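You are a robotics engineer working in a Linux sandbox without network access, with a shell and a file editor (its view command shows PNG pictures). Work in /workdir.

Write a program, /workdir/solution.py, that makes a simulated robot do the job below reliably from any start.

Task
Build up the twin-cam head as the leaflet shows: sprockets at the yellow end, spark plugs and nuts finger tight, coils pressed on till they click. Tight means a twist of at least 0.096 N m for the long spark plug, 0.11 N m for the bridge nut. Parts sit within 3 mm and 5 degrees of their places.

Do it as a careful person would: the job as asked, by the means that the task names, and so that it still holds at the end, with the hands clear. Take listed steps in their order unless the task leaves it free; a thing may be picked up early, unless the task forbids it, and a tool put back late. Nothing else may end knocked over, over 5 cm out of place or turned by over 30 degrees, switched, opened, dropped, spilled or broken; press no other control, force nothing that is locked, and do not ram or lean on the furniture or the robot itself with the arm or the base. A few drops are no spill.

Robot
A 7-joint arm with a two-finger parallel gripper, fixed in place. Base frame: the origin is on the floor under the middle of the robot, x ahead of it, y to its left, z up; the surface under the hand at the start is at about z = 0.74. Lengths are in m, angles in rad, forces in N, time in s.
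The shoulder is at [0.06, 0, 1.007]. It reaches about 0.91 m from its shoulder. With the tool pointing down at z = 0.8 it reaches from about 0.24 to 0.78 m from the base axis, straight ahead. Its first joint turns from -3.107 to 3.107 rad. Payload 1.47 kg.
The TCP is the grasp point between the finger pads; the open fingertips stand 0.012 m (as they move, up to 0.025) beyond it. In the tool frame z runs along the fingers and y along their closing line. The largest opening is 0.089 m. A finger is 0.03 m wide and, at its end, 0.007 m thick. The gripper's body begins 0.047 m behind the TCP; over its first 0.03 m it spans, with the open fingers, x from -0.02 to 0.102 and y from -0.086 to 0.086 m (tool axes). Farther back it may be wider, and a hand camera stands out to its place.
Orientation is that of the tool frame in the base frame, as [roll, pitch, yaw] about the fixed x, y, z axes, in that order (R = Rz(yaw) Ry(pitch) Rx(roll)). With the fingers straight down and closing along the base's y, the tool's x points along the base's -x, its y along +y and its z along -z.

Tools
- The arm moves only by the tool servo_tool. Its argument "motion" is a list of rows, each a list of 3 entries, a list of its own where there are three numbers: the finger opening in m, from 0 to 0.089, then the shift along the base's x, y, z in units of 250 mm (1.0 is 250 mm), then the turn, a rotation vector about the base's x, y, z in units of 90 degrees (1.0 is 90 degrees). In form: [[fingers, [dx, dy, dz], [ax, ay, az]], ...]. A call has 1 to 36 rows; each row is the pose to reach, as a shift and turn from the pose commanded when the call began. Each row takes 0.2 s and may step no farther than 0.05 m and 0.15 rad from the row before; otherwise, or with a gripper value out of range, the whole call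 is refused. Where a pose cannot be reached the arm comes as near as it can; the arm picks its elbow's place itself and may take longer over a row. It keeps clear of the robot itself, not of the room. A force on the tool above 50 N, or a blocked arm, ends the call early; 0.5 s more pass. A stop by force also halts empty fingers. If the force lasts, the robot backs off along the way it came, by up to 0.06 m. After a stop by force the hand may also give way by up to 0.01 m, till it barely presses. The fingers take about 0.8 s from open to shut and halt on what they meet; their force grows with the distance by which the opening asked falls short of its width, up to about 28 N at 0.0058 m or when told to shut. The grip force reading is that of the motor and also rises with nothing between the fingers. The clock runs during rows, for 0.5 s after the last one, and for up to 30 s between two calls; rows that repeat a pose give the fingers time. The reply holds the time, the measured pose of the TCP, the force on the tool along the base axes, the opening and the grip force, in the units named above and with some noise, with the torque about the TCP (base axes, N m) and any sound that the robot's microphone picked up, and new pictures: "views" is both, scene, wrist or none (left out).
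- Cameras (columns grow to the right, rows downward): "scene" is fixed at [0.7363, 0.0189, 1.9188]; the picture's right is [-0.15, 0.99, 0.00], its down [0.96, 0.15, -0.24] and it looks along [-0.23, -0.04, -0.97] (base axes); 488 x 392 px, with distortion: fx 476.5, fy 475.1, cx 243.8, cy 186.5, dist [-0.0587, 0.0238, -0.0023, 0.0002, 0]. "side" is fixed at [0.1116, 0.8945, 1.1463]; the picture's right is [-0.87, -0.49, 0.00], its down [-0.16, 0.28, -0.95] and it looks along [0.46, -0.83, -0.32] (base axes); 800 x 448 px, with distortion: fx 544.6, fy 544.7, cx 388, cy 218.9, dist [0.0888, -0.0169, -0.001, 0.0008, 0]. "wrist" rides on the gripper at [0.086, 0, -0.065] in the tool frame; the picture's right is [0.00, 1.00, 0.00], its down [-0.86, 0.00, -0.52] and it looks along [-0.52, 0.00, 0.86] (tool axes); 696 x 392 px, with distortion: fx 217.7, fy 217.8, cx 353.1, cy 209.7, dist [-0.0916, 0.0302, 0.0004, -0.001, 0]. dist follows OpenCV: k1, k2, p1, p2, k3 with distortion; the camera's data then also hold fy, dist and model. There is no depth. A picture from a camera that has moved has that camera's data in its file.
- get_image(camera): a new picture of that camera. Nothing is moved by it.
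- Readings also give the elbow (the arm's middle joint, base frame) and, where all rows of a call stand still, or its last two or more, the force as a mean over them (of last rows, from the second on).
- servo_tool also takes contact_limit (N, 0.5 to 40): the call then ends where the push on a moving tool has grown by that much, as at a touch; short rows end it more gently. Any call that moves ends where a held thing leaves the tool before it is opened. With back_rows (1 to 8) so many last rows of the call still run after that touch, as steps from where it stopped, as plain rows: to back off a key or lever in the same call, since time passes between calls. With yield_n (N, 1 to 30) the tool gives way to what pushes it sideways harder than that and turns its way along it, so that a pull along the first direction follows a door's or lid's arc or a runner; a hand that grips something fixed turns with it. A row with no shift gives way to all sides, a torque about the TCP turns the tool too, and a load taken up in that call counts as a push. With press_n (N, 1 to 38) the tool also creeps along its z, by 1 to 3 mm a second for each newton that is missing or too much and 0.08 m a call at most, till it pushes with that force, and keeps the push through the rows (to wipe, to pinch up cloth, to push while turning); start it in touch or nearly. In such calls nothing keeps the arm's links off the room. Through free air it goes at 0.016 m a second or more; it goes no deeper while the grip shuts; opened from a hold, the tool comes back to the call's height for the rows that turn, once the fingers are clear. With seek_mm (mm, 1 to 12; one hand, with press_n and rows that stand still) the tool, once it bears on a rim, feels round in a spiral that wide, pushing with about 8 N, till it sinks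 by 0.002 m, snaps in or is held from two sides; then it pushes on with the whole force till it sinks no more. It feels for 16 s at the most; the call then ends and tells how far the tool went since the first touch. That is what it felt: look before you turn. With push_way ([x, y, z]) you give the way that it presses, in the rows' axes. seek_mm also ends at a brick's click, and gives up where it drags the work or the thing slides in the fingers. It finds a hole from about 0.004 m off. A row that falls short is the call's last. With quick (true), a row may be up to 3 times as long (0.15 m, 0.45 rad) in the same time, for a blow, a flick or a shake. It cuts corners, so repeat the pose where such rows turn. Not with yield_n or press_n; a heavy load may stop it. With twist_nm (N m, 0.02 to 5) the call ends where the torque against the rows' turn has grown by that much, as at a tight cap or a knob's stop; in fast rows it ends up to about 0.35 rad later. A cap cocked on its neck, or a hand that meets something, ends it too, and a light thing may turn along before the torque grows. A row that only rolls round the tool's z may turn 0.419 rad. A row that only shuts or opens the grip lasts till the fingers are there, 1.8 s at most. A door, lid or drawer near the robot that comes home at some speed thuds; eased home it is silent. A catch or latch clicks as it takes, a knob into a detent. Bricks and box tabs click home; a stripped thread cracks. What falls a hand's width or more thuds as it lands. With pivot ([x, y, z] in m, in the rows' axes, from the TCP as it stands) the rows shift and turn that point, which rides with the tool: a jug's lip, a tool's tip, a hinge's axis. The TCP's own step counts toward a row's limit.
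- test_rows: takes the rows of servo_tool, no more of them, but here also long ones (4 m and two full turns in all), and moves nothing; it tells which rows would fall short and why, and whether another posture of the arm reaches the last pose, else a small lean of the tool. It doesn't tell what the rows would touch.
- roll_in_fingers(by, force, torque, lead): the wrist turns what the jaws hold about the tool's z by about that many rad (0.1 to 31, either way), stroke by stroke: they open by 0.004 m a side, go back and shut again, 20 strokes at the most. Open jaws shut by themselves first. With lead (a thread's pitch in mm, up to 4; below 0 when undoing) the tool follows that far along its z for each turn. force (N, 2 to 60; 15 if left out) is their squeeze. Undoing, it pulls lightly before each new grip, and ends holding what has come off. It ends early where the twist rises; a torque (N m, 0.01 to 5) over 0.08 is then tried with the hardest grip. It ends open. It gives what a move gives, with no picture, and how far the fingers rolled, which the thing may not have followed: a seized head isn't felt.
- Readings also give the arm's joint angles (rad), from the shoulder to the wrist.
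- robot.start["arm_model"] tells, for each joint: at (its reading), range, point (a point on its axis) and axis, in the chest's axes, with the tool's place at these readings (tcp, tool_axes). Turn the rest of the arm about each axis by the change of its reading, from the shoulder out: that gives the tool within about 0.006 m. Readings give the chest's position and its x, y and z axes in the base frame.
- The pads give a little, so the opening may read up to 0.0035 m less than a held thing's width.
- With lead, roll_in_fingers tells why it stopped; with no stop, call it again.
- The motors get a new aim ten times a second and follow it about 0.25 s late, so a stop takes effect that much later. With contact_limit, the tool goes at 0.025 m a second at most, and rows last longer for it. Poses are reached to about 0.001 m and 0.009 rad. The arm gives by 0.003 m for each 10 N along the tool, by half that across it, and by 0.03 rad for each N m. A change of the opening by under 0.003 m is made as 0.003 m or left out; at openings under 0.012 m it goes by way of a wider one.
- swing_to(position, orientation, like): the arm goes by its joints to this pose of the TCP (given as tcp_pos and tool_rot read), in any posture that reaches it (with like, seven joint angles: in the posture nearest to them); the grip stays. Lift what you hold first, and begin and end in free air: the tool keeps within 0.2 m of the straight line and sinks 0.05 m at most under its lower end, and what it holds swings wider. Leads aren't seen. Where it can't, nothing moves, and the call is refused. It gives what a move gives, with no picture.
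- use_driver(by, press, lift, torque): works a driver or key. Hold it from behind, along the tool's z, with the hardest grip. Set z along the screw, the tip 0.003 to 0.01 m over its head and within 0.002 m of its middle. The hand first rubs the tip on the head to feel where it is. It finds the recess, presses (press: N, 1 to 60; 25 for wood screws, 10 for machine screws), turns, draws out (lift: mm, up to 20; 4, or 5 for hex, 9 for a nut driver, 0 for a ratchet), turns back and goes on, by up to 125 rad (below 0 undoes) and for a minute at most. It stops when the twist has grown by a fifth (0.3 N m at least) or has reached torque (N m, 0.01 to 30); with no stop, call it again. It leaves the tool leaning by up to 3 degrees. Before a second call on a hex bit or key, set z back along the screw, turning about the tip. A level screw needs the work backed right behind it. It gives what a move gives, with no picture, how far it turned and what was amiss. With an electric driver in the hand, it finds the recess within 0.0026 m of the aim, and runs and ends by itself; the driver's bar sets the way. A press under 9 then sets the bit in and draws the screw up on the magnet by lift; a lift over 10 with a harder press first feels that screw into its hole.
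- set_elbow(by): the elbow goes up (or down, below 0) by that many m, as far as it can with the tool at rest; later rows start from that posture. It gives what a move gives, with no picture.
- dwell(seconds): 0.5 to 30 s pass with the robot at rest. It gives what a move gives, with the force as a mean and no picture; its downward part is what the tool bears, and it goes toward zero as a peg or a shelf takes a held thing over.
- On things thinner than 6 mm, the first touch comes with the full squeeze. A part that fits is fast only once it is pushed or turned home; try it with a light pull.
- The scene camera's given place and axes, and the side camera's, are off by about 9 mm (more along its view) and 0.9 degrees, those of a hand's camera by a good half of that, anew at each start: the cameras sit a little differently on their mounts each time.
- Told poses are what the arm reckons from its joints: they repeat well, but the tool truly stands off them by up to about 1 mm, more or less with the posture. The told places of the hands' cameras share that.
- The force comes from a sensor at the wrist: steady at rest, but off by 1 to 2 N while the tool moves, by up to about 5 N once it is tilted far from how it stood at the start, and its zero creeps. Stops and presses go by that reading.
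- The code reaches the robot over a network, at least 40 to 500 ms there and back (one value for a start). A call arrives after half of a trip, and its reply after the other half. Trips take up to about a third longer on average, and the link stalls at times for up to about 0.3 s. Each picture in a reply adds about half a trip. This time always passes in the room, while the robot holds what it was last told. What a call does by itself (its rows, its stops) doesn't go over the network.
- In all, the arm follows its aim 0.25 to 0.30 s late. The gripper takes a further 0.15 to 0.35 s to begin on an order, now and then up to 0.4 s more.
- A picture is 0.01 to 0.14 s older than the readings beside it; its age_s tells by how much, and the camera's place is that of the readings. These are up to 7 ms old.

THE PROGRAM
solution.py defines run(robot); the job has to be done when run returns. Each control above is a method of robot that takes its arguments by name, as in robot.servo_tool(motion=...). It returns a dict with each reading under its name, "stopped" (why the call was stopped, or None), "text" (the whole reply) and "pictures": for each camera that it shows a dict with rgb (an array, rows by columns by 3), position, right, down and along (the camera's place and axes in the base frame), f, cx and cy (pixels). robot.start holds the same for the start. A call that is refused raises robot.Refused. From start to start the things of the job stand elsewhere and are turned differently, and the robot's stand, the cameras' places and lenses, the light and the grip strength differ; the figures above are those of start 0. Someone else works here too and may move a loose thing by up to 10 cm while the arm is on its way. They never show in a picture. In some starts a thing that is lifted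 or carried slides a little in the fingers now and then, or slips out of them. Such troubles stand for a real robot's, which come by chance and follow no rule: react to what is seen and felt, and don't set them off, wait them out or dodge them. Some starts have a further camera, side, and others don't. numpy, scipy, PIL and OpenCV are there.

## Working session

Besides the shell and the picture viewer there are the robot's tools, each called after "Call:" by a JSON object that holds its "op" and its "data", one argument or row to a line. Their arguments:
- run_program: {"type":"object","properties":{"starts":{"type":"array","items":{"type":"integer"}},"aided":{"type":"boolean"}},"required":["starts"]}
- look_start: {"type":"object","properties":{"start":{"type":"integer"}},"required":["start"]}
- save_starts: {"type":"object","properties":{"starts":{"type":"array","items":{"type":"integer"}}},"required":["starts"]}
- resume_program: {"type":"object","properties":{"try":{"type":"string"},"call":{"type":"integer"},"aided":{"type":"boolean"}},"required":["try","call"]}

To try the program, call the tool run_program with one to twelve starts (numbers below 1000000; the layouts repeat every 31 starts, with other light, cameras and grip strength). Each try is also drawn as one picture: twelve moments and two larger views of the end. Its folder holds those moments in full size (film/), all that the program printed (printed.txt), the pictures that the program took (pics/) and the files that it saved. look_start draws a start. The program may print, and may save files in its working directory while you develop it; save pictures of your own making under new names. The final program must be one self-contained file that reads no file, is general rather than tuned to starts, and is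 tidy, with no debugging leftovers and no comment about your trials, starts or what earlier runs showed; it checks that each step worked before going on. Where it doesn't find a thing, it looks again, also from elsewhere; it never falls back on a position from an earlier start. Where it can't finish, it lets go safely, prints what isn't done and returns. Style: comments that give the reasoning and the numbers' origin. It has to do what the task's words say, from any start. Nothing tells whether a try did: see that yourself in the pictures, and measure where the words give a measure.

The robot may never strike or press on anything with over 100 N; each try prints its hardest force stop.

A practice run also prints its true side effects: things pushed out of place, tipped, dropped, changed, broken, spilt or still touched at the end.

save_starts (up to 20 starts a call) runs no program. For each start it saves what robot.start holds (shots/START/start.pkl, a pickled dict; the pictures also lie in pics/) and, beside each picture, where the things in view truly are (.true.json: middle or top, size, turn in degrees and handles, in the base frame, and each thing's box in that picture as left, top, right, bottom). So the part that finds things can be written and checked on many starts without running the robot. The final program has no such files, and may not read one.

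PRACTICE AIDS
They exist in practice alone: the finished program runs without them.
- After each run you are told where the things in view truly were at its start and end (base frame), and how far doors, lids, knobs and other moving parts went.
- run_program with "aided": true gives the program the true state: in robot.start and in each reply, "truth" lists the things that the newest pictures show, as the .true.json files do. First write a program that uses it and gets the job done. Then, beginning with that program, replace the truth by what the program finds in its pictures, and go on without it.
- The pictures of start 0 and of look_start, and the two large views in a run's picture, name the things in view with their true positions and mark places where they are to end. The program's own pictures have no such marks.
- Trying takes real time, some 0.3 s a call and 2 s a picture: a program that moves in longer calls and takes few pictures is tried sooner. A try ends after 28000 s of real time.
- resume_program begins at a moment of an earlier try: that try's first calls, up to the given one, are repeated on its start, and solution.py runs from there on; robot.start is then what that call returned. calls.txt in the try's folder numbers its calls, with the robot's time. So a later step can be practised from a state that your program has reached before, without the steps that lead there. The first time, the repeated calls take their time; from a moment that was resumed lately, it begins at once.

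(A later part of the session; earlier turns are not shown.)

View /workdir/runs/036_start94/film.png

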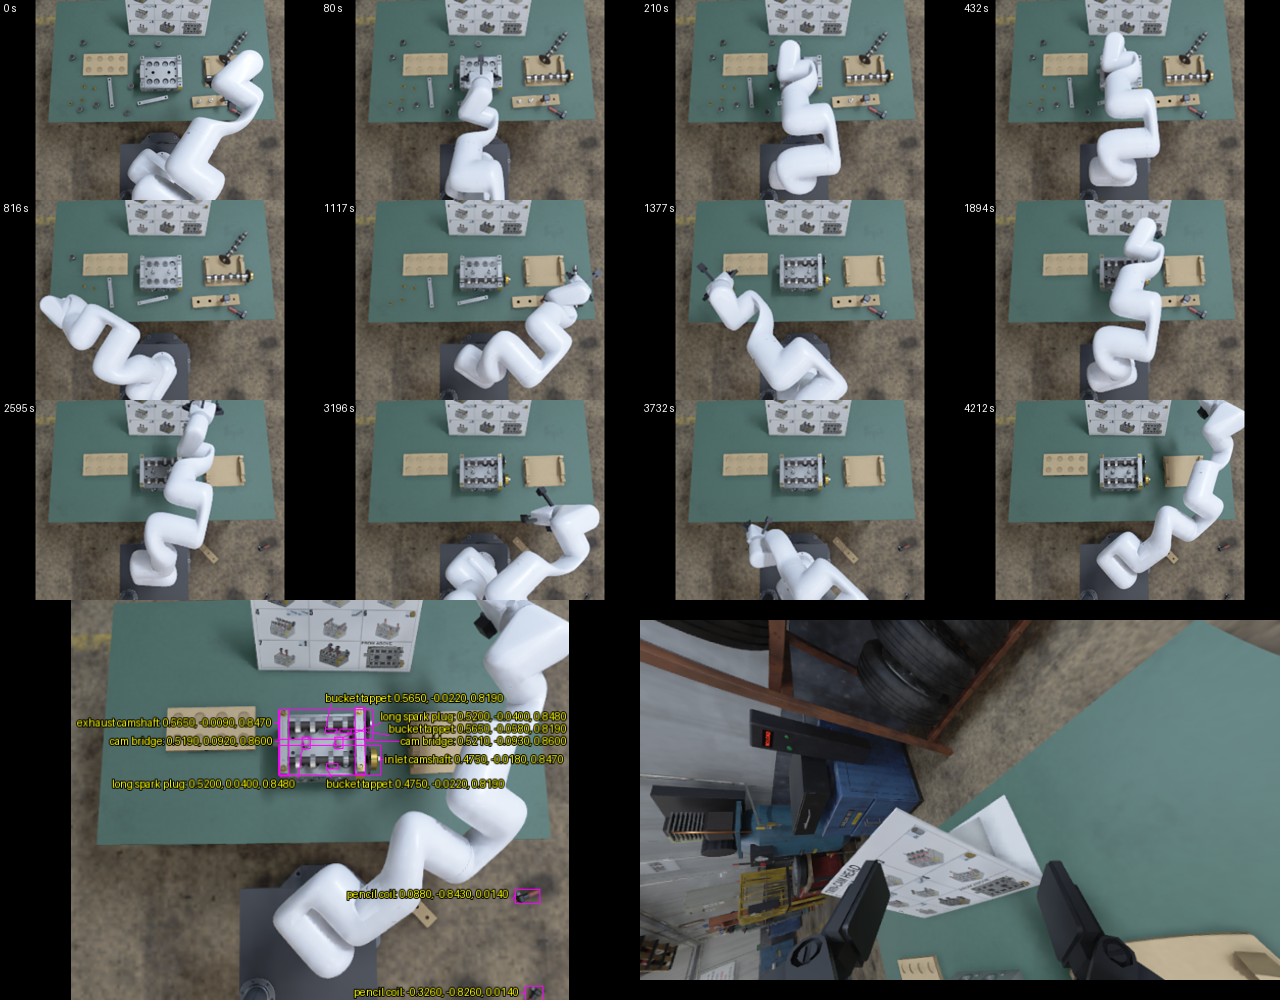

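```bash
cd /workdir && ls && wc -l src/*.py && cat src/e_bench.py
```

```text
__pycache__
ba0.py
ba1.py
build.sh
core.py
d1.py
d10.py
d11.py
d12.py
d13.py
d14.py
d15.py
d16.py
d17.py
d18.py
d19.py
d2.py
d20.py
d21.py
d22.py
d23.py
d24.py
d25.py
d26.py
d27.py
d28.py
d3.py
d4.py
d5.py
d6.py
d6b.py
d7.py
d8.py
d9.py
data.py
dev.py
ef.py
exp1.py
exp2.py
exp3.py
fin.py
kin0.py
lg.sh
lib0.py
lib1.py
m5.py
mock.py
ov.py
pics
pv.png
pv.py
pv1.png
runs
scene.py
shots
solution.py
src
src_016
src_017
src_018
src_025
src_027
src_031
src_035
start0
t1.py
t2.py
t2b.py
t2c.py
t3.py
t4.py
t5.py
t6.py
t7.py
t8.py
t9.py
tr.py
v
v004.npy
ver.py
viz.py
wire.py
wrapper.py
x004.npy
   178 src/a_geometry.py
   325 src/b_models.py
   297 src/c_vision.py
   221 src/d_arm.py
   264 src/e_bench.py
   220 src/e_finder.py
   258 src/f_grips.py
   375 src/g_job.py
  2138 total


# ---------------------------------------------------------------- the bench: what lies where, and how to get there

def aimed(point, direction, range_, roll):
    """The tool pose whose camera looks at the point from the given direction."""
    camera = pose(point + range_ * direction)
    right = unit(np.cross(outward(camera), direction))
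    camera[:3, :3] = np.c_[right, np.cross(-direction, right), -direction]
    return camera @ turn(Z, roll) @ inv(CAMERA)


def widened(cells, radius):
    size = 2 * round(radius / Plan.CELL) + 1
    return cv2.dilate(cells, cv2.getStructuringElement(cv2.MORPH_ELLIPSE, (size, size)))


class Bench:
    def __init__(self, arm):
        self.arm = arm
        self.table = 0.74           # as told, till the head's deck has been measured
        self.head = None
        self.things = []            # all but the head and the thing in the hand
        self.carried = None         # points on the thing in the hand, in the tool frame
        self.plan = self.mat = None

    def obstacles(self, but=None):
        return [solid for thing in self.things + [self.head] if thing not in (but, None) for solid in thing.solids]

    def loose(self, part):
        """What cannot be taken may be something else mistaken for the part: it stays an obstacle, and the part is sought anew."""
        return [thing for thing in self.things if thing.part is part and not thing.seat and thing.refusals < 3]

    def on(self, seat):
        return next((thing for thing in self.things if thing.seat is seat), None)

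    def is_clear(self, path, margin, gap=None):
        hand = hand_points(round((self.arm.gap if gap is None else gap) / MM))
        points = np.vstack([*hand] + ([] if self.carried is None else [self.carried]))[::3]
        solids = self.obstacles() + [box((0, 2000), (-2000, 2000), (0, self.table / MM))]
        return all(distance(apply(T, points), solids, margin).min() >= margin for T in path)

    def travel(self, target, opening=None):
        """Goes the direct way where that is short and clear, else up, across by the joints, and down.

        The fingers are set first, as the room at the target was reckoned for that opening."""
        arm = self.arm
        if opening not in (None, arm.opening):
            if not self.is_clear([arm.tool], 0.008, opening):
                arm.rise(self.table + 0.25)
            arm.open(opening)
        direct = arc(arm.tool, target)
        wandered = max(abs(arm.reply["joint angles"][k]) for k in (2, 4)) > 1       # both are 0 with the elbow upright
        if apart(arm.tool, target) < 0.22 and not wandered and not any(map(overreach, direct)) and self.is_clear(direct, 0.012):
            with suppress(Short):
                return arm.move(*direct)
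        # At 0.29 m over the table all but the leaflet is passed; go higher till that is too.
        for height in self.table + np.arange(0.29, 0.46, 0.04):
            up, down = climb(arm.tool, height), climb(target, height)[::-1]
            if self.is_clear(arc(up[-1], down[0]), 0.03):
                break
        arm.rise(height)
        arm.swing(down[0])
        if len(down) > 1:
            arm.move(*down[1:], speed=0.15)

    def relief(self, but=None):
        """How high (m over the table) things stand on each cell of the plan."""
        points = skin(self.obstacles(but), 0.003)
        tops = np.zeros(self.plan.shape, np.float32)
        np.maximum.at(tops, self.plan.cells(points), points[:, 2] - self.table)
        return widened(tops, Plan.CELL)

    def sunk(self, points, tops):
        """By how much the points would have to rise to rest on the relief."""
        return np.max(tops[self.plan.cells(points)] + self.table - points[:, 2])

    def route(self, start, goal, tops):
        """The way over the table along which a fall does least harm: over open mat, and onto the head from its nearest side."""
        step = 6
        radius = norm(self.plan.grid - SHOULDER[:2], axis=-1)
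        risk = (1 + 100 * widened(tops, 0.025) + 30 * np.maximum(widened(tops, 0.11) - 0.07, 0)
                + 20 * widened(np.float32(~self.mat), 0.06) + 10 * ((radius < 0.3) | (radius > 0.68)))[::step, ::step]
        index = np.arange(risk.size).reshape(risk.shape)
        pairs = [(index[1:], index[:-1], 1), (index[:, 1:], index[:, :-1], 1),
                 (index[1:, 1:], index[:-1, :-1], 2 ** 0.5), (index[1:, :-1], index[:-1, 1:], 2 ** 0.5)]
        a, b, length = np.hstack([np.broadcast_arrays(a.ravel(), b.ravel(), length) for a, b, length in pairs])
        a, b = a.astype(int), b.astype(int)
        graph = sparse.csr_matrix((length * (risk.flat[a] + risk.flat[b]), (a, b)), (risk.size, risk.size))
        first, last = index[tuple(cells // step for cells in self.plan.cells(np.array([start, goal])))]
        toward_goal = dijkstra(graph, directed=False, indices=last, return_predecessors=True)[1]
        nodes = [first]
        while nodes[-1] != last:
            nodes.append(toward_goal[nodes[-1]])
        corners = ndimage.gaussian_filter1d(self.plan.grid[::step, ::step].reshape(-1, 2)[nodes], 1.5, axis=0, mode="nearest")
        return np.vstack([start[:2], corners[2:-2], goal[:2]])

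    def carry(self, target):
        """Takes the held thing to the pose just over whatever is beneath, so that it has not far to fall if it slips.

        Returns a picture from there."""
        arm, tops = self.arm, self.relief()
        start, centre = arm.tool, self.carried.mean(0)
        corners = self.route(apply(start, centre), apply(target, centre), tops)
        run = np.r_[0, np.cumsum(norm(np.diff(corners, axis=0), axis=1))] + 1e-9 * np.arange(len(corners))
        turning = abs(twist(target) - twist(start)) + norm(spin(*map(untwisted, (start, target))))
        shares = np.linspace(0, 1, int(max(run[-1] / 0.028, turning / 0.1)) + 2)
        tops, points = widened(tops, 0.01), np.vstack([*hand_points(round(arm.gap / MM)), self.carried])
        path, heights = [], []
        for share in shares:
            x, y = (np.interp(share * run[-1], run, corners[:, k]) for k in (0, 1))
            T = blend(start, target, share, np.arctan2(y - SHOULDER[1], x - SHOULDER[0]))
            T[:3, 3] += (x, y, self.table) - apply(T, centre)
            path.append(T)
            heights.append(T[2, 3] + self.sunk(apply(T, points), tops) + 0.014)
        heights[0], heights[-1] = max(heights[0], start[2, 3]), max(heights[-1], target[2, 3])
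        # The arm cuts corners, so each rise is kept for a step longer and left by a slope.
        reach = np.abs(shares[:, None] - shares) * (len(shares) - 1)
        heights = np.max(heights - 0.045 * np.maximum(reach - 1, 0), axis=1)
        path = [within_reach(raised(T, (height - T[2, 3]) / MM)) for T, height in zip(path, heights)]
        with suppress(Short):
            arm.move(*climb(start, heights[0]), speed=0.15)
            return arm.move(*path, target, look=True)
        self.travel(target)
        return arm.look()

    def look_at(self, point, wanted=Z, range_=0.19):
        """A picture of the point, from as near the wanted direction as there is reach, room and a free line of sight."""
        directions = [Z] + [np.array([np.sin(t) * np.cos(a), np.sin(t) * np.sin(a), np.cos(t)])
                            for t in np.array([14, 28, 42]) * DEG for a in np.arange(12) * 30 * DEG]
        options = sorted(product(directions, (1, 1.25, 1.5, 1.9), (0, 1, -1)),
                         key=lambda o: norm(o[0] - unit(wanted)) + 0.7 * o[1] + 0.1 * abs(o[2]))
        missed = []
        for direction, farther, roll in options:
            T = aimed(point, direction, range_ * farther, roll)
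            if not in_reach(T) or any(norm(wrist(T) - wrist(other)) < 0.06 for other in missed):
                continue
            sight = point + direction * np.arange(0.045, range_, 0.01)[:, None]
            if distance(sight, self.obstacles()).min() > 0.006 and self.is_clear([T], 0.025, OPEN):
                with suppress(Short):
                    self.travel(T, OPEN)
                    return self.arm.look()
                missed.append(T)
        raise Trouble("there is no place to look from")

    def sweep(self, offset=0):
        """Pictures of the whole table, from two arcs round the robot; the hand stays above the leaflet's top."""
        side = 1 if self.arm.tool[1, 3] > 0 else -1
        views = []
        for radius, lean, bearings in ((0.58, 0, (56, 28, 0, -28, -56)), (0.48, 14, (-60, -30, 0, 30, 60))):
            for angle in (side * np.array(bearings) + offset) * DEG:
                out = np.array([np.cos(angle), np.sin(angle), 0])
                camera = (SHOULDER + radius * out) * (1, 1, 0) + (self.table + 0.41) * Z
                self.travel(aimed(camera, unit(Z + np.tan(lean * DEG) * out), 0, 0), OPEN)
                views.append(self.arm.look())
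        return views

    def lay_out(self, views):
        """The plan of the table, and the mat in it: the convex hull of the largest green area."""
        self.plan = Plan(views, self.table, (0.05, -0.9), (1.15, 0.9))
        green = cv2.morphologyEx((self.plan.layer("green", 0) > 0.6).astype(np.uint8), cv2.MORPH_OPEN, np.ones((5, 5), np.uint8))
        outlines = cv2.findContours(green, cv2.RETR_EXTERNAL, cv2.CHAIN_APPROX_SIMPLE)[0]
        if not outlines:
            raise Trouble("the table is not in sight")
        self.mat = cv2.fillConvexPoly(0 * green, cv2.convexHull(max(outlines, key=cv2.contourArea)), 1) > 0

    def find_head(self, views):
        """The head's pose from the one picture that shows it best: that does not need the pictures to agree."""
        matches = [match for view in views
                   for match in Plan([view], self.table, view.camera[:2, 3] - 0.3, view.camera[:2, 3] + 0.3).match(HEAD, most=1)]
        if not matches:
            raise Trouble("the head is not in sight")
        return max(matches, key=lambda match: match[0])[1]

    def calibrate(self, far_views):
        """Learns how the camera sits by turning the hand over the head, whose bores make a fine target."""
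        arm, T = self.arm, self.find_head(far_views)
        self.head = Thing(HEAD, T)
        views = []
        for angle in np.array([135, 45, -45, -135]) * DEG:
            self.travel(pose(T[:3, 3] + 0.13 * Z, Z * (bearing(T) + angle)) @ DOWN)
            views.append(arm.look())
        # The mount is off by up to a centimetre, too much for edges: first make each picture's own match agree.
        bores = np.c_[BORES, np.zeros(8)] * MM
        seen = [(view, view.project(apply(found @ turn(Z, np.pi * (found[:3, 0] @ T[:3, 0] < 0)), bores))) for view in views
                for _, found in Plan([view], self.table, T[:2, 3] - 0.16, T[:2, 3] + 0.16).match(HEAD, most=1)]

        def moved(x):
            return nudged(T, np.r_[x[6:8], 0, 0, 0, x[8]])

        x = least_squares(lambda x: np.concatenate([x / np.repeat([0.004, 0.008, 0.03], 3)] + [
            (view.project(apply(moved(x), bores), nudged(view.told, x[:6])) - uv).ravel() / 3 for view, uv in seen]),
            np.zeros(9), loss="soft_l1", x_scale=0.01).x
        arm.eye.error = x[:6]
        T, _ = fit(HEAD, moved(x), views, start=5, calibrate=True)
        # With upright fingers a high camera looks just like a low deck; pictures with a leaning hand tell them apart.
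        for roll in (-1.6, 0, 1.6):
            self.travel(aimed(T[:3, 3], Z, 0.22, roll))
            views.append(arm.look())
        views += [view for view in far_views if norm((view.camera[:3, 3] - T[:3, 3])[:2]) < 0.3]
        arm.eye.doubt = 0.004
        T, share = fit(HEAD, T, views, loose=(5, 5, 10, 0, 0, 3), start=4, calibrate=True)
        self.table = T[2, 3] - DECK * MM
        if share < 0.5:
            raise Trouble("the camera could not be calibrated")
        self.head.pose = self.yellow_end_first(T, far_views)

    def yellow_end_first(self, T, views):
        """The head's pattern is the same both ways round; the yellow patch on one corner's sides decides."""
        faces = [(np.array([(103, y, z) for y in range(-78, -60, 4) for z in range(-40, -14, 4)]) * MM, X),
                 (np.array([(x, -83, z) for x in range(80, 100, 4) for z in range(-40, -14, 4)]) * MM, -Y)]

        def yellow(T):
            return max([0] + [view.colour("brass", view.project(apply(T, points))[None]).mean()
                              for view in views for points, normal in faces
                              if unit(apply(inv(T), view.camera[:3, 3]) - points[0]) @ normal > 0.2])

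        ends = [T, T @ turn(Z, np.pi)]
        for end in ends + [None]:
            first, second = sorted(ends, key=yellow, reverse=True)
            if yellow(first) > yellow(second) + 0.3:
                return first
            if end is not None:
                views = views + [self.look_at(apply(end, np.array([0.11, -0.09, -0.02])), end[:3, :3] @ (1, -1, 1.5), 0.25)]
        raise Trouble("the yellow end is not in sight")

    def take_stock(self, views):
        """Finds every loose thing in the pictures, large ones first, so that their details are not taken for small ones."""
        self.lay_out(views)
        plan, self.things = self.plan, []
        free = self.mat & ~plan.under(self.head.solids, 0.004) & (norm(plan.grid - SHOULDER[:2], axis=-1) < REACH)
        for kind in (LEAFLET, TRAY, CRADLE, RACK):
            taken = plan.under([solid for thing in self.things for solid in thing.solids], 0)
            self.things += [Thing(kind, T) for _, T in plan.match(kind, free & ~taken)[:1]]
        free &= ~plan.under([s for thing in self.things if thing.kind is LEAFLET for s in thing.solids], 0)
        for part, kinds in LOOKS.items():
            matches = []
            for kind in kinds:
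                for score, T in plan.match(kind, free):
                    nearest = sorted(views, key=lambda view: apart(view.camera, T))[:4]
                    T, share = fit(kind, T, nearest, axes=Thing(kind, T).level, obstacles=self.obstacles())
                    if part is COIL:
                        T = turned_to_connector(T, nearest)
                    matches.append((score + share * (len(kinds) > 1), Thing(kind, T)))
            chosen = []
            for _, thing in sorted(matches, key=lambda match: -match[0]):
                core = skin(thing.solids[:1], 0.01)
                if len(chosen) < part.count and all(distance(core, other.solids).min() > -0.003 for other in chosen):
                    chosen.append(thing)
                    free &= ~plan.under(thing.solids, 0.004)
            self.things += chosen

    def survey(self):
        """Where something is not found in the first round of pictures, more are taken from in between."""
        views = []
        for offset in (0, 14, -7):
            with suppress(Trouble):
                views += self.sweep(offset)
                if self.plan is None:
                    self.calibrate(views)
                self.take_stock(views)
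                if offset or all(len(self.loose(part)) == part.count for part in LOOKS):
                    return
        raise Missing("the head was not found")
```

```bash
cd /workdir && cat src/e_finder.py && cat dev.py
```

```text
# ---------------------------------------------------------------- looking closely, and looking again

# Shares of matching edges: a thing in the open scores 0.6 or more, chance edges seldom over 0.45.
SURE, LIKELY = 0.57, 0.45


class Finder(Bench):
    def __init__(self, arm):
        super().__init__(arm)
        self.overview = None        # of the head, as it was after the last finished step

    def is_over_head(self, thing):
        return np.all(np.abs((inv(self.head.pose) @ thing.pose)[:2, 3]) < (0.105, 0.085))

    def is_buried(self, thing):
        return self.is_over_head(thing) and thing.pose[2, 3] < self.head.pose[2, 3] - 0.006

    def unlikeliness(self, thing):
        """What a match loses by reaching into the table deeper than the 1.5 mm by which pictures may err."""
        depth = (self.table - apply(thing.pose, thing.part.hull)[:, 2].min()) / MM
        return np.clip(0.06 * (depth - 1.5), 0, 0.2) if thing.part in (TAPPET, NUT) else 0

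    def look_over(self):
        """A picture of the whole head, aimed short so that the fingers hide none of it. It also shows if the work nudged it."""
        view = self.look_at(self.head.pose[:3, 3] - 0.045 * outward(self.head.pose), range_=0.24)
        T, share = fit(HEAD, self.head.pose, [view], loose=(2, 2, 0.3, 0, 0, 1), obstacles=self.obstacles(self.head), start=3)
        if share > 0.6 and np.abs(apply(T, HEAD.hull) - apply(self.head.pose, HEAD.hull)).max() > 0.0015:
            for thing in self.things:
                if thing.seat:
                    thing.pose = T @ inv(self.head.pose) @ thing.pose
            self.head.pose = T
        return view

    def look_round(self, thing, angles):
        """Pictures from 35 degrees off the vertical, at these angles from the thing's length."""
        range_ = 0.15 + 0.25 * np.ptp(thing.part.hull, axis=0).max()
        first = bearing(thing.pose) if thing.stands else heading(thing.level)
        return [self.look_at(thing.pose[:3, 3], turn(Z, first + angle * DEG)[:3, :3] @ (0.7, 0, 1), range_) for angle in angles]

    def matched(self, guess, thing, views, start, loose=None):
        """How well the thing's edges match once a guess of it has been moved onto them, and the guess after that."""
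        T, share = fit(guess.kind, guess.pose, views, loose, guess.level, self.obstacles(thing), start=start)
        return share, Thing(guess.kind, T)

    def adopt(self, thing, found, views):
        """Takes over what was found, and makes out what edges don't tell: where a sprocket or a connector is."""
        thing.kind, thing.pose = found.kind, found.pose
        if thing.part in CAMSHAFTS:
            thing.pose = turned_to_sprocket(thing.pose, views)
        if thing.part is COIL:
            thing.pose = turned_to_connector(thing.pose, views)
            if thing.stands:
                thing.kind = STANDING_COIL
                for start in (4, 2):
                    thing.pose = self.matched(thing, thing, views, start, (3, 3, 3, 1, 1, 10))[1].pose

    def locate(self, thing):
        """Finds the thing anew, as somebody may have moved it, and returns the close pictures."""
        views = [self.look_at(thing.pose[:3, 3], range_=0.22 if thing.part in CAMSHAFTS else 0.18)]
        if not thing.kind.stances:
            if thing.kind.loose[2] > 1:     # it may lie on something: look from both sides for its height and slope
                views += self.look_round(thing, (90, -90))
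            share, found = self.matched(thing, thing, views, 8)
            if share > 0.6:
                self.adopt(thing, found, views)
                return views
        return self.examine(thing, views)

    def rested(self, thing, tops):
        """The thing lowered onto what is beneath it, at the slope that lets it sink deepest."""
        slopes = (0,) if thing.stands else np.arange(-30, 31, 3) * DEG
        poses = [thing.level @ turn(Y, slope) @ inv(thing.level) @ thing.pose for slope in slopes]
        poses = [raised(T, self.sunk(apply(T, thing.part.hull), tops) / MM) for T in poses]
        return Thing(thing.kind, min(poses, key=lambda T: T[2, 3]))

    def examine(self, thing, views, is_known=True):
        """Looks at the thing from all round, and tries every way in which it may have come to rest.

        Where it is known or seated, it gets some credit. An empty bore looks like a tappet sunk deep into the deck.
        What has only been seen from afar may be something else, so it has to match beyond doubt."""
        part, kind = thing.part, FALLEN[thing.part]
        place = next(iter(self.sightings(part, views[:1], thing)), thing)
        views = views + self.look_round(place, (30, 150, -90)[len(views) // 3:])
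        tops, seen = self.relief(thing), self.sightings(part, views, thing)[:2]
        places = [place]
        for other in seen[:1] + [thing]:        # the best match in one picture may be on a neighbour
            if all(norm((other.pose - at.pose)[:2, 3]) > 0.012 for at in places):
                places.append(other)
        # Without a pattern's match, only a piece of a long thing may have been seen.
        slides = (0, -14, 14, -28, 28) if place is thing and not is_known and part not in (TAPPET, NUT) else (0,)
        guesses = [(0, self.rested(Thing(kind, pose(at.pose[:3, 3], Z * heading(at.level)) @ shift(x) @ stance), tops))
                   for at, stance, x in product(places, kind.stances, slides)]
        guesses += [(0, Thing(kind, other.pose)) for other in seen] + [(0.1, thing)] * is_known
        guesses += [(0.1, Thing(kind, self.head.pose @ seat.pose)) for seat in self.free_seats(part)
                    if norm((self.head.pose @ seat.pose - thing.pose)[:2, 3]) < 0.02]
        results = [(*self.matched(guess, thing, views, 8), credit) for credit, guess in guesses]
        share, found, credit = max([(0, thing, 0)] + [result for result in results if not self.is_buried(result[1])],
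                                   key=lambda result: result[0] + result[2] - self.unlikeliness(result[1]))
        least = SURE if is_known and not (thing.share or thing.tried) else LIKELY
        if share + credit < least or any(apart(found.pose, other.pose) < 0.008 for other in self.things
                                         if other.part is part and other is not thing):
            raise Gone(thing)
        if part in (TAPPET, NUT, BRIDGE) and found.level[2, 2] > 0.97:
            found = self.flattened(found, thing, views, share, tops)
        if part is TAPPET and (found.stands or not is_known):
            found.pose = turned_to_shim(found.pose, views)
        elif part is TAPPET and found.axis @ thing.axis < 0:
            found.pose = found.pose @ UPSIDE_DOWN
        self.adopt(thing, found, views)
        thing.share = share
        thing.seat = next((seat for seat in self.free_seats(part) if self.sits(thing, seat)), None)
        return views

    def flattened(self, found, thing, views, share, tops):
        """Short edges tell a tilt only to some 7 degrees, so a thing that matches about as well on a face stands on it."""
        if found.part is not BRIDGE and not found.stands:
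            return found
        level = found.level
        flat = Thing(found.kind, pose(level[:3, 3], Z * heading(level)) @ inv(level) @ found.pose)
        depth = self.sunk(apply(flat.pose, flat.part.hull), 0 * tops)
        is_on_table = depth > -0.004
        flat.kind = replace(flat.kind, loose=(5, 5, 0.4 if is_on_table else 3, 0, 0, 3 * (found.part is BRIDGE)))
        flat.pose = raised(flat.pose, is_on_table * depth / MM)
        flat_share, flat = self.matched(flat, thing, views, 3)
        return flat if flat_share > share - 0.1 else found

    def free_seats(self, part):
        return [seat for seat in SEATS if seat.part is part and not self.on(seat)]

    def sits(self, thing, seat):
        """Its bore, studs or bearings hold a thing to its place and let it sink no lower, so this need only tell in from out."""
        goal = self.head.pose @ seat.pose
        off = min(norm(spin(thing.pose, goal @ turn(Z, angle * DEG))) for angle in seat.turns)
        step = (thing.pose - goal)[:3, 3]
        return norm(step[:2]) < 0.003 and -0.005 < step[2] < 0.003 and off < 15 * DEG

    def sightings(self, part, views, near=None):
        """What looks like the part and is not known as something else, the best match first; near a thing, or anywhere in reach.

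        It may lie on a fixture, but more likely on the table; a match on a known thing's very rim is more likely that thing."""
        if near:
            centre, radius = near.pose[:2, 3], 0.045
            plan = Plan(views, self.table, centre - 0.2, centre + 0.2)
        else:
            centre, radius = SHOULDER[:2], REACH
            cameras = np.array([view.camera[:2, 3] for view in views])
            plan = Plan(views, self.table, cameras.min(0) - 0.4, cameras.max(0) + 0.4)
        known = [solid for thing in self.things + [self.head] if thing is not near and thing.kind not in (TRAY, CRADLE, RACK)
                 for solid in thing.solids]
        free = ((widened(np.uint8(self.mat), 0.02)[self.plan.cells(plan.grid)] > 0) & ~plan.under(known, 0.002)
                & (norm(plan.grid - centre, axis=-1) < radius))
        rims = plan.under(known, 0.005) & (not near)
        matches = [(score - 0.002 * lift - 0.2 * rims[plan.cells(T[:3, 3])], Thing(kind, T))
                   for kind in LOOKS[part] for lift in (0, 12, 24, 36)
                   for score, T in plan.match(replace(kind, least=0.6 * kind.least), free, lift, most=4)]
        found = []
        for _, thing in sorted(matches, key=lambda match: -match[0]):
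            if all(thing.kind is not other.kind or norm((thing.pose - other.pose)[:2, 3]) > 0.02 for other in found):
                found.append(thing)
        return found

    def changes(self, part):
        """What has come onto the head since its last overview: grey on grey shows only against the older picture."""
        centre, view = self.head.pose[:2, 3], self.look_over()
        plans = [Plan([v], self.table, centre - 0.16, centre + 0.16) for v in (self.overview, view)]
        change = 0
        for colour in ("light", "blue"):
            old, new = (np.log(plan.layer(colour, DECK) + 0.05) for plan in plans)
            new -= np.median(new - old)
            change = np.maximum(change, np.maximum(new - widened(old, Plan.CELL), -widened(-old, Plan.CELL) - new))
        labels, count = ndimage.label(widened(np.uint8(change > 0.2), 0.004))
        blobs = sorted((plans[0].grid[labels == i + 1] for i in range(count)), key=len, reverse=True)
        tops, things = self.relief(), []
        for blob in blobs[:3]:
            middle, (length, width), angle = cv2.minAreaRect(np.float32(blob / MM))
            # The blob lies where the line of sight meets the deck; the thing, where that line comes down on something.
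            ray = np.linspace(view.camera[:3, 3], (*np.multiply(middle, MM), self.table + DECK * MM), 120)
            ray = np.vstack([ray, ray[1:] + ray[-1] - ray[0]])
            point = ray[np.argmax(ray[:, 2] < self.table + tops[self.plan.cells(ray)] + 0.01)]
            things += [Thing(FALLEN[part], pose(point, Z * (angle + 90 * (width > length)) * DEG) @ FALLEN[part].stances[0])]
        return things

    def suspects(self, part, last):
        """Rounds of looking for where a missing thing may be, from the likeliest place on."""
        def round_the_head():
            corners = [apply(self.head.pose, np.array([x, y, -DECK]) * MM) for x, y in product(both(130), both(110))]
            return [self.look_at(at, unit(at - self.head.pose[:3, 3]) + 1.5 * Z, 0.28) for at in corners]

        if last and self.is_over_head(last):
            yield lambda: [self.rested(last, self.relief())]
            yield lambda: self.changes(part)
        if last:
            yield lambda: self.sightings(part, [self.look_at(np.r_[last.pose[:2, 3], self.table], range_=0.33)])
        yield lambda: self.sightings(part, self.sweep())
        yield lambda: self.changes(part)
        yield lambda: self.sightings(part, round_the_head())
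        yield lambda: self.sightings(part, self.sweep(14))

    def search(self, part, last=None):
        """Looks for a missing thing, given how it was last seen; tells whether it turned up.

        A doubtful find will do only if nothing better is seen anywhere."""
        examined, doubtful = [], []
        for look in self.suspects(part, last):
            suspects = []
            with suppress(Trouble):
                suspects = [thing for thing in look() if all(apart(thing.pose, T) > 0.008 for T in examined)]
            for thing in suspects[:4]:
                examined.append(thing.pose)
                self.things.append(thing)
                with suppress(Trouble):
                    self.examine(thing, [self.look_at(thing.pose[:3, 3], range_=0.2)], is_known=False)
                    if thing.share > SURE:
                        return True
                    doubtful.append(thing)
                self.things.remove(thing)
        self.things += sorted(doubtful, key=lambda thing: thing.share)[-1:]
        return bool(doubtful)
"""development harness: logs views and fits"""
import sys,pickle,time,traceback,resource
sys.path.insert(0,'/workdir')
import numpy as np, core, cv2
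from core import *
np.set_printoptions(precision=4,suppress=True,linewidth=170)
LOG=dict(views=[],fits=[]); F=None
def log(*a):
    print(*a,file=F,flush=True)
def caller():
    f=sys._getframe(2)
    while f.f_code.co_name in('look','move','g','look_at','<listcomp>','travel','look_round'): f=f.f_back
    return f.f_code.co_name
def kindname(kind):
    n=[n for n,v in vars(core).items() if v is kind]
    return n[0] if n else 'F_'+[n for n,v in vars(core).items() if v is kind.part][0]
def kind_of(name): return FALLEN[getattr(core,name[2:])] if name[:2]=='F_' else getattr(core,name)
def install(robot):
    global F
    F=open('log.txt','w')
    look0=Arm.view
    def look(self):
        v=look0(self); v.index=len(LOG['views']); p=dict(self.reply['pictures']['wrist']); p['rgb']=cv2.imencode('.png',p['rgb'])[1]
        LOG['views'].append(dict(pic=p,tool=v.tool,gap=v.gap,truth=self.reply.get('truth'),time=self.reply['time'],q=self.reply['joint angles'],who=caller(),error=self.eye.error.copy()))
        log('  look',v.index,caller(),round(self.reply['time']),v.tool[:3,3],'q',np.round(self.reply['joint angles'],2)); return v
    Arm.view=look
    fit0=core.fit
    def fit(kind,T,views,loose=None,axes=None,obstacles=(),**k):
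        k.update(loose=loose,axes=axes,obstacles=obstacles)
        T2,share=fit0(kind,T,views,**k); f=sys._getframe(1)
        while f.f_code.co_name in('matched','<genexpr>','<listcomp>','g'): f=f.f_back
        who=f.f_code.co_name
        LOG['fits'].append(dict(kind=kindname(kind),T0=T.copy(),T=T2.copy(),views=[v.index for v in views],share=share,who=who,k={a:b for a,b in k.items() if a!='carried'},error=views[0].eye.error.copy()))
        if who not in('take_stock','examine','check_grip') or who=='examine' and share>.4 and kind.part not in(INLET,EXHAUST): log('  fit',len(LOG['fits'])-1,who,kind.name,[v.index for v in views],T2[:3,3],'d',np.round((T2-T)[:3,3]*1000,1),np.round(spin(T,T2)/DEG,1),'share',round(share,2))
        return T2,share
    core.fit=fit
    note0=Arm.note
    def note(self,r):
        if r['stopped'] or 'out of reach' in r['text'] or 'heard' in r['text']:
            log('  stop',sys._getframe(3).f_code.co_name,round(r['time']),r['tcp_pos'],'F',r['wrist_force'],'g',r['finger_gap'],r['stopped'],extra(r))
        elif sys._getframe(3).f_code.co_name=='screw': log('   stroke',round(r['time']),r['tcp_pos'],'F',r['wrist_force'],'T',r['ft_torque'],'g',r['finger_gap'],'q7',r['joint angles'][6])
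        return note0(self,r)
    Arm.note=note
    sw=robot.swing_to
    def swing_to(**k):
        try: return sw(**k)
        except robot.Refused as e: log('  REFUSED',e,np.round(k['position'],3),np.round(k.get('like',0),2)); raise
    robot.swing_to=swing_to
def extra(o):
    return [l[:200] for l in o['text'].split('\n') if l.split(':')[0] not in ('time','tcp_pos','tool_rot','wrist_force','ft_torque','finger_gap','grasp_force','joint angles','elbow','chest position','chest axes',"joints allow a turn about the tool's z of") and not (o['stopped'] and o['stopped'] in l)]
def save():
    pics=[v['pic'].pop('rgb') for v in LOG['views']]
    for i in range(0,len(pics),50): pickle.dump(pics[i:i+50],open(f'views{i//50}.pkl','wb'))
    pickle.dump(LOG,open('log.pkl','wb'))
def load(run):
    L=pickle.load(open(f'/workdir/runs/{run}/log.pkl','rb')); eye=Eye(); eye.doubt=.004; eye.error=L['fits'][-1]['error']
    class Lazy(dict):
        def __missing__(s,i):
            d=L['views'][i]; p=dict(d['pic']); p['rgb']=cv2.imdecode(p['rgb'] if 'rgb' in p else pickle.load(open(f'/workdir/runs/{run}/views{i//50}.pkl','rb'))[i%50],1); p0=p; v=View(p,d['tool'],d['gap'],eye); v.index=i; v.truth=d['truth']; v.pic=p0; s[i]=v; return v
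    return L,Lazy(),eye
def offline(run,views=range(10)):
    L,V,eye=load(run)
    class FakeArm: pass
    a=FakeArm(); a.eye=eye; a.gap=.089; a.tool=V[0].tool; b=Builder(a)
    T=[f for f in L['fits'] if f['who']=='calibrate'][-1]['T']; b.table=T[2,3]-.08
    b.head=Thing(HEAD,b.yellow_end_first(T,[V[i] for i in range(10)]))
    if views: b.take_stock([V[i] for i in views])
    return b,L,V
def show(th): return f"{kindname(th.kind)} {np.round(th.pose[:3,3],4)} z{np.round(th.pose[:3,2],2)} x{np.round(th.pose[:3,0],2)}"+(f' seat {SEATS.index(th.seat)}' if th.seat else '')
def trace(cls,*names):
    for n in names:
        def wrapit(f,n=n):
            def g(self,*a,**k):
                t=time.time(); arm=getattr(self,'arm',self); lab=''
                if a and isinstance(a[0],Seat): lab=f'{SEATS.index(a[0])} {a[0].part.name}'
                if a and isinstance(a[0],Thing): lab=show(a[0])
                if n=='search': lab=a[0].name+' '+(show(a[1]) if len(a)>1 else '')
                if n=='put_down': lab=f'{np.round(a[0][:3,3],3)} z{np.round(a[0][:3,2],2)}'
                if n=='take': T=a[0].pose@a[1].tool; lab+=f' hand{np.round(T[:3,2],2)} twist {twist(T)/DEG:.0f} mounts {a[1].mounts}'
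                if n in('fill','take','free_hand','put_down','search','examine'): log('>>',n,lab,round(arm.reply['time']))
                if n=='check_grip': before=self.grip; nf=len(LOG['fits'])
                try: r=f(self,*a,**k)
                except (Trouble,Missing) as e:
                    if not getattr(e,'shown',0): log('!! TROUBLE',n,e,round(arm.reply['time'])); e.shown=1
                    raise
                except Exception: log(traceback.format_exc()); raise
                if n=='take_stock':
                    for th in self.things: log('   ',th.kind.name,th.pose[:3,3],round(heading(th.pose@inv(th.kind.stance))/DEG))
                if n=='check_grip' and len(LOG['fits'])>nf:
                    fs=LOG['fits'][nf:]; D=self.grip.tool@inv(before.tool)
                    log('   grip',fs[0]['views'],'kept',round(fs[0]['share'],2),'best',round(max(x['share'] for x in fs[1:]),2),'gap',arm.gap,'' if self.grip is before else f'CHANGED {np.round(D[:3,3]*1000,1)} {np.round(spin(pose(),D)/DEG,1)}')
                if n=='examine': log('   found',show(a[0]),round(a[0].share,2))
                if n=='calibrate': log('eye',arm.eye.error,'table',round(self.table,4),'head',self.head.pose[:3,3],round(heading(self.head.pose)/DEG,2))
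                if n in('shut','insert','screw','stay') and (n!='stay' or 'press_n' in k): log('  ',n,k or '',arm.tool[:3,3],'gap',arm.gap,'F',arm.reply['wrist_force'],'T',arm.reply['ft_torque'],round(a[0].rolled,2) if n=='screw' else '',extra(arm.reply))
                if n=='fill': log('   real',round(time.time()-t),'rss',resource.getrusage(0).ru_maxrss//1024); LOG.setdefault('states',[]).append([(kindname(t.kind),t.pose.copy(),t.seat and SEATS.index(t.seat)) for t in self.things])
                return r
            return g
        setattr(cls,n,wrapit(getattr(cls,n)))
def main(robot,job=None):
    install(robot); trace(Builder,'fill','bring','finish','take','free_hand','put_down','take_stock','calibrate','insert','screw','search','examine','check_grip'); trace(Arm,'shut','stay')
    try: (job or core.run)(robot)
    except Exception: log(traceback.format_exc()); raise
    finally: save()
```

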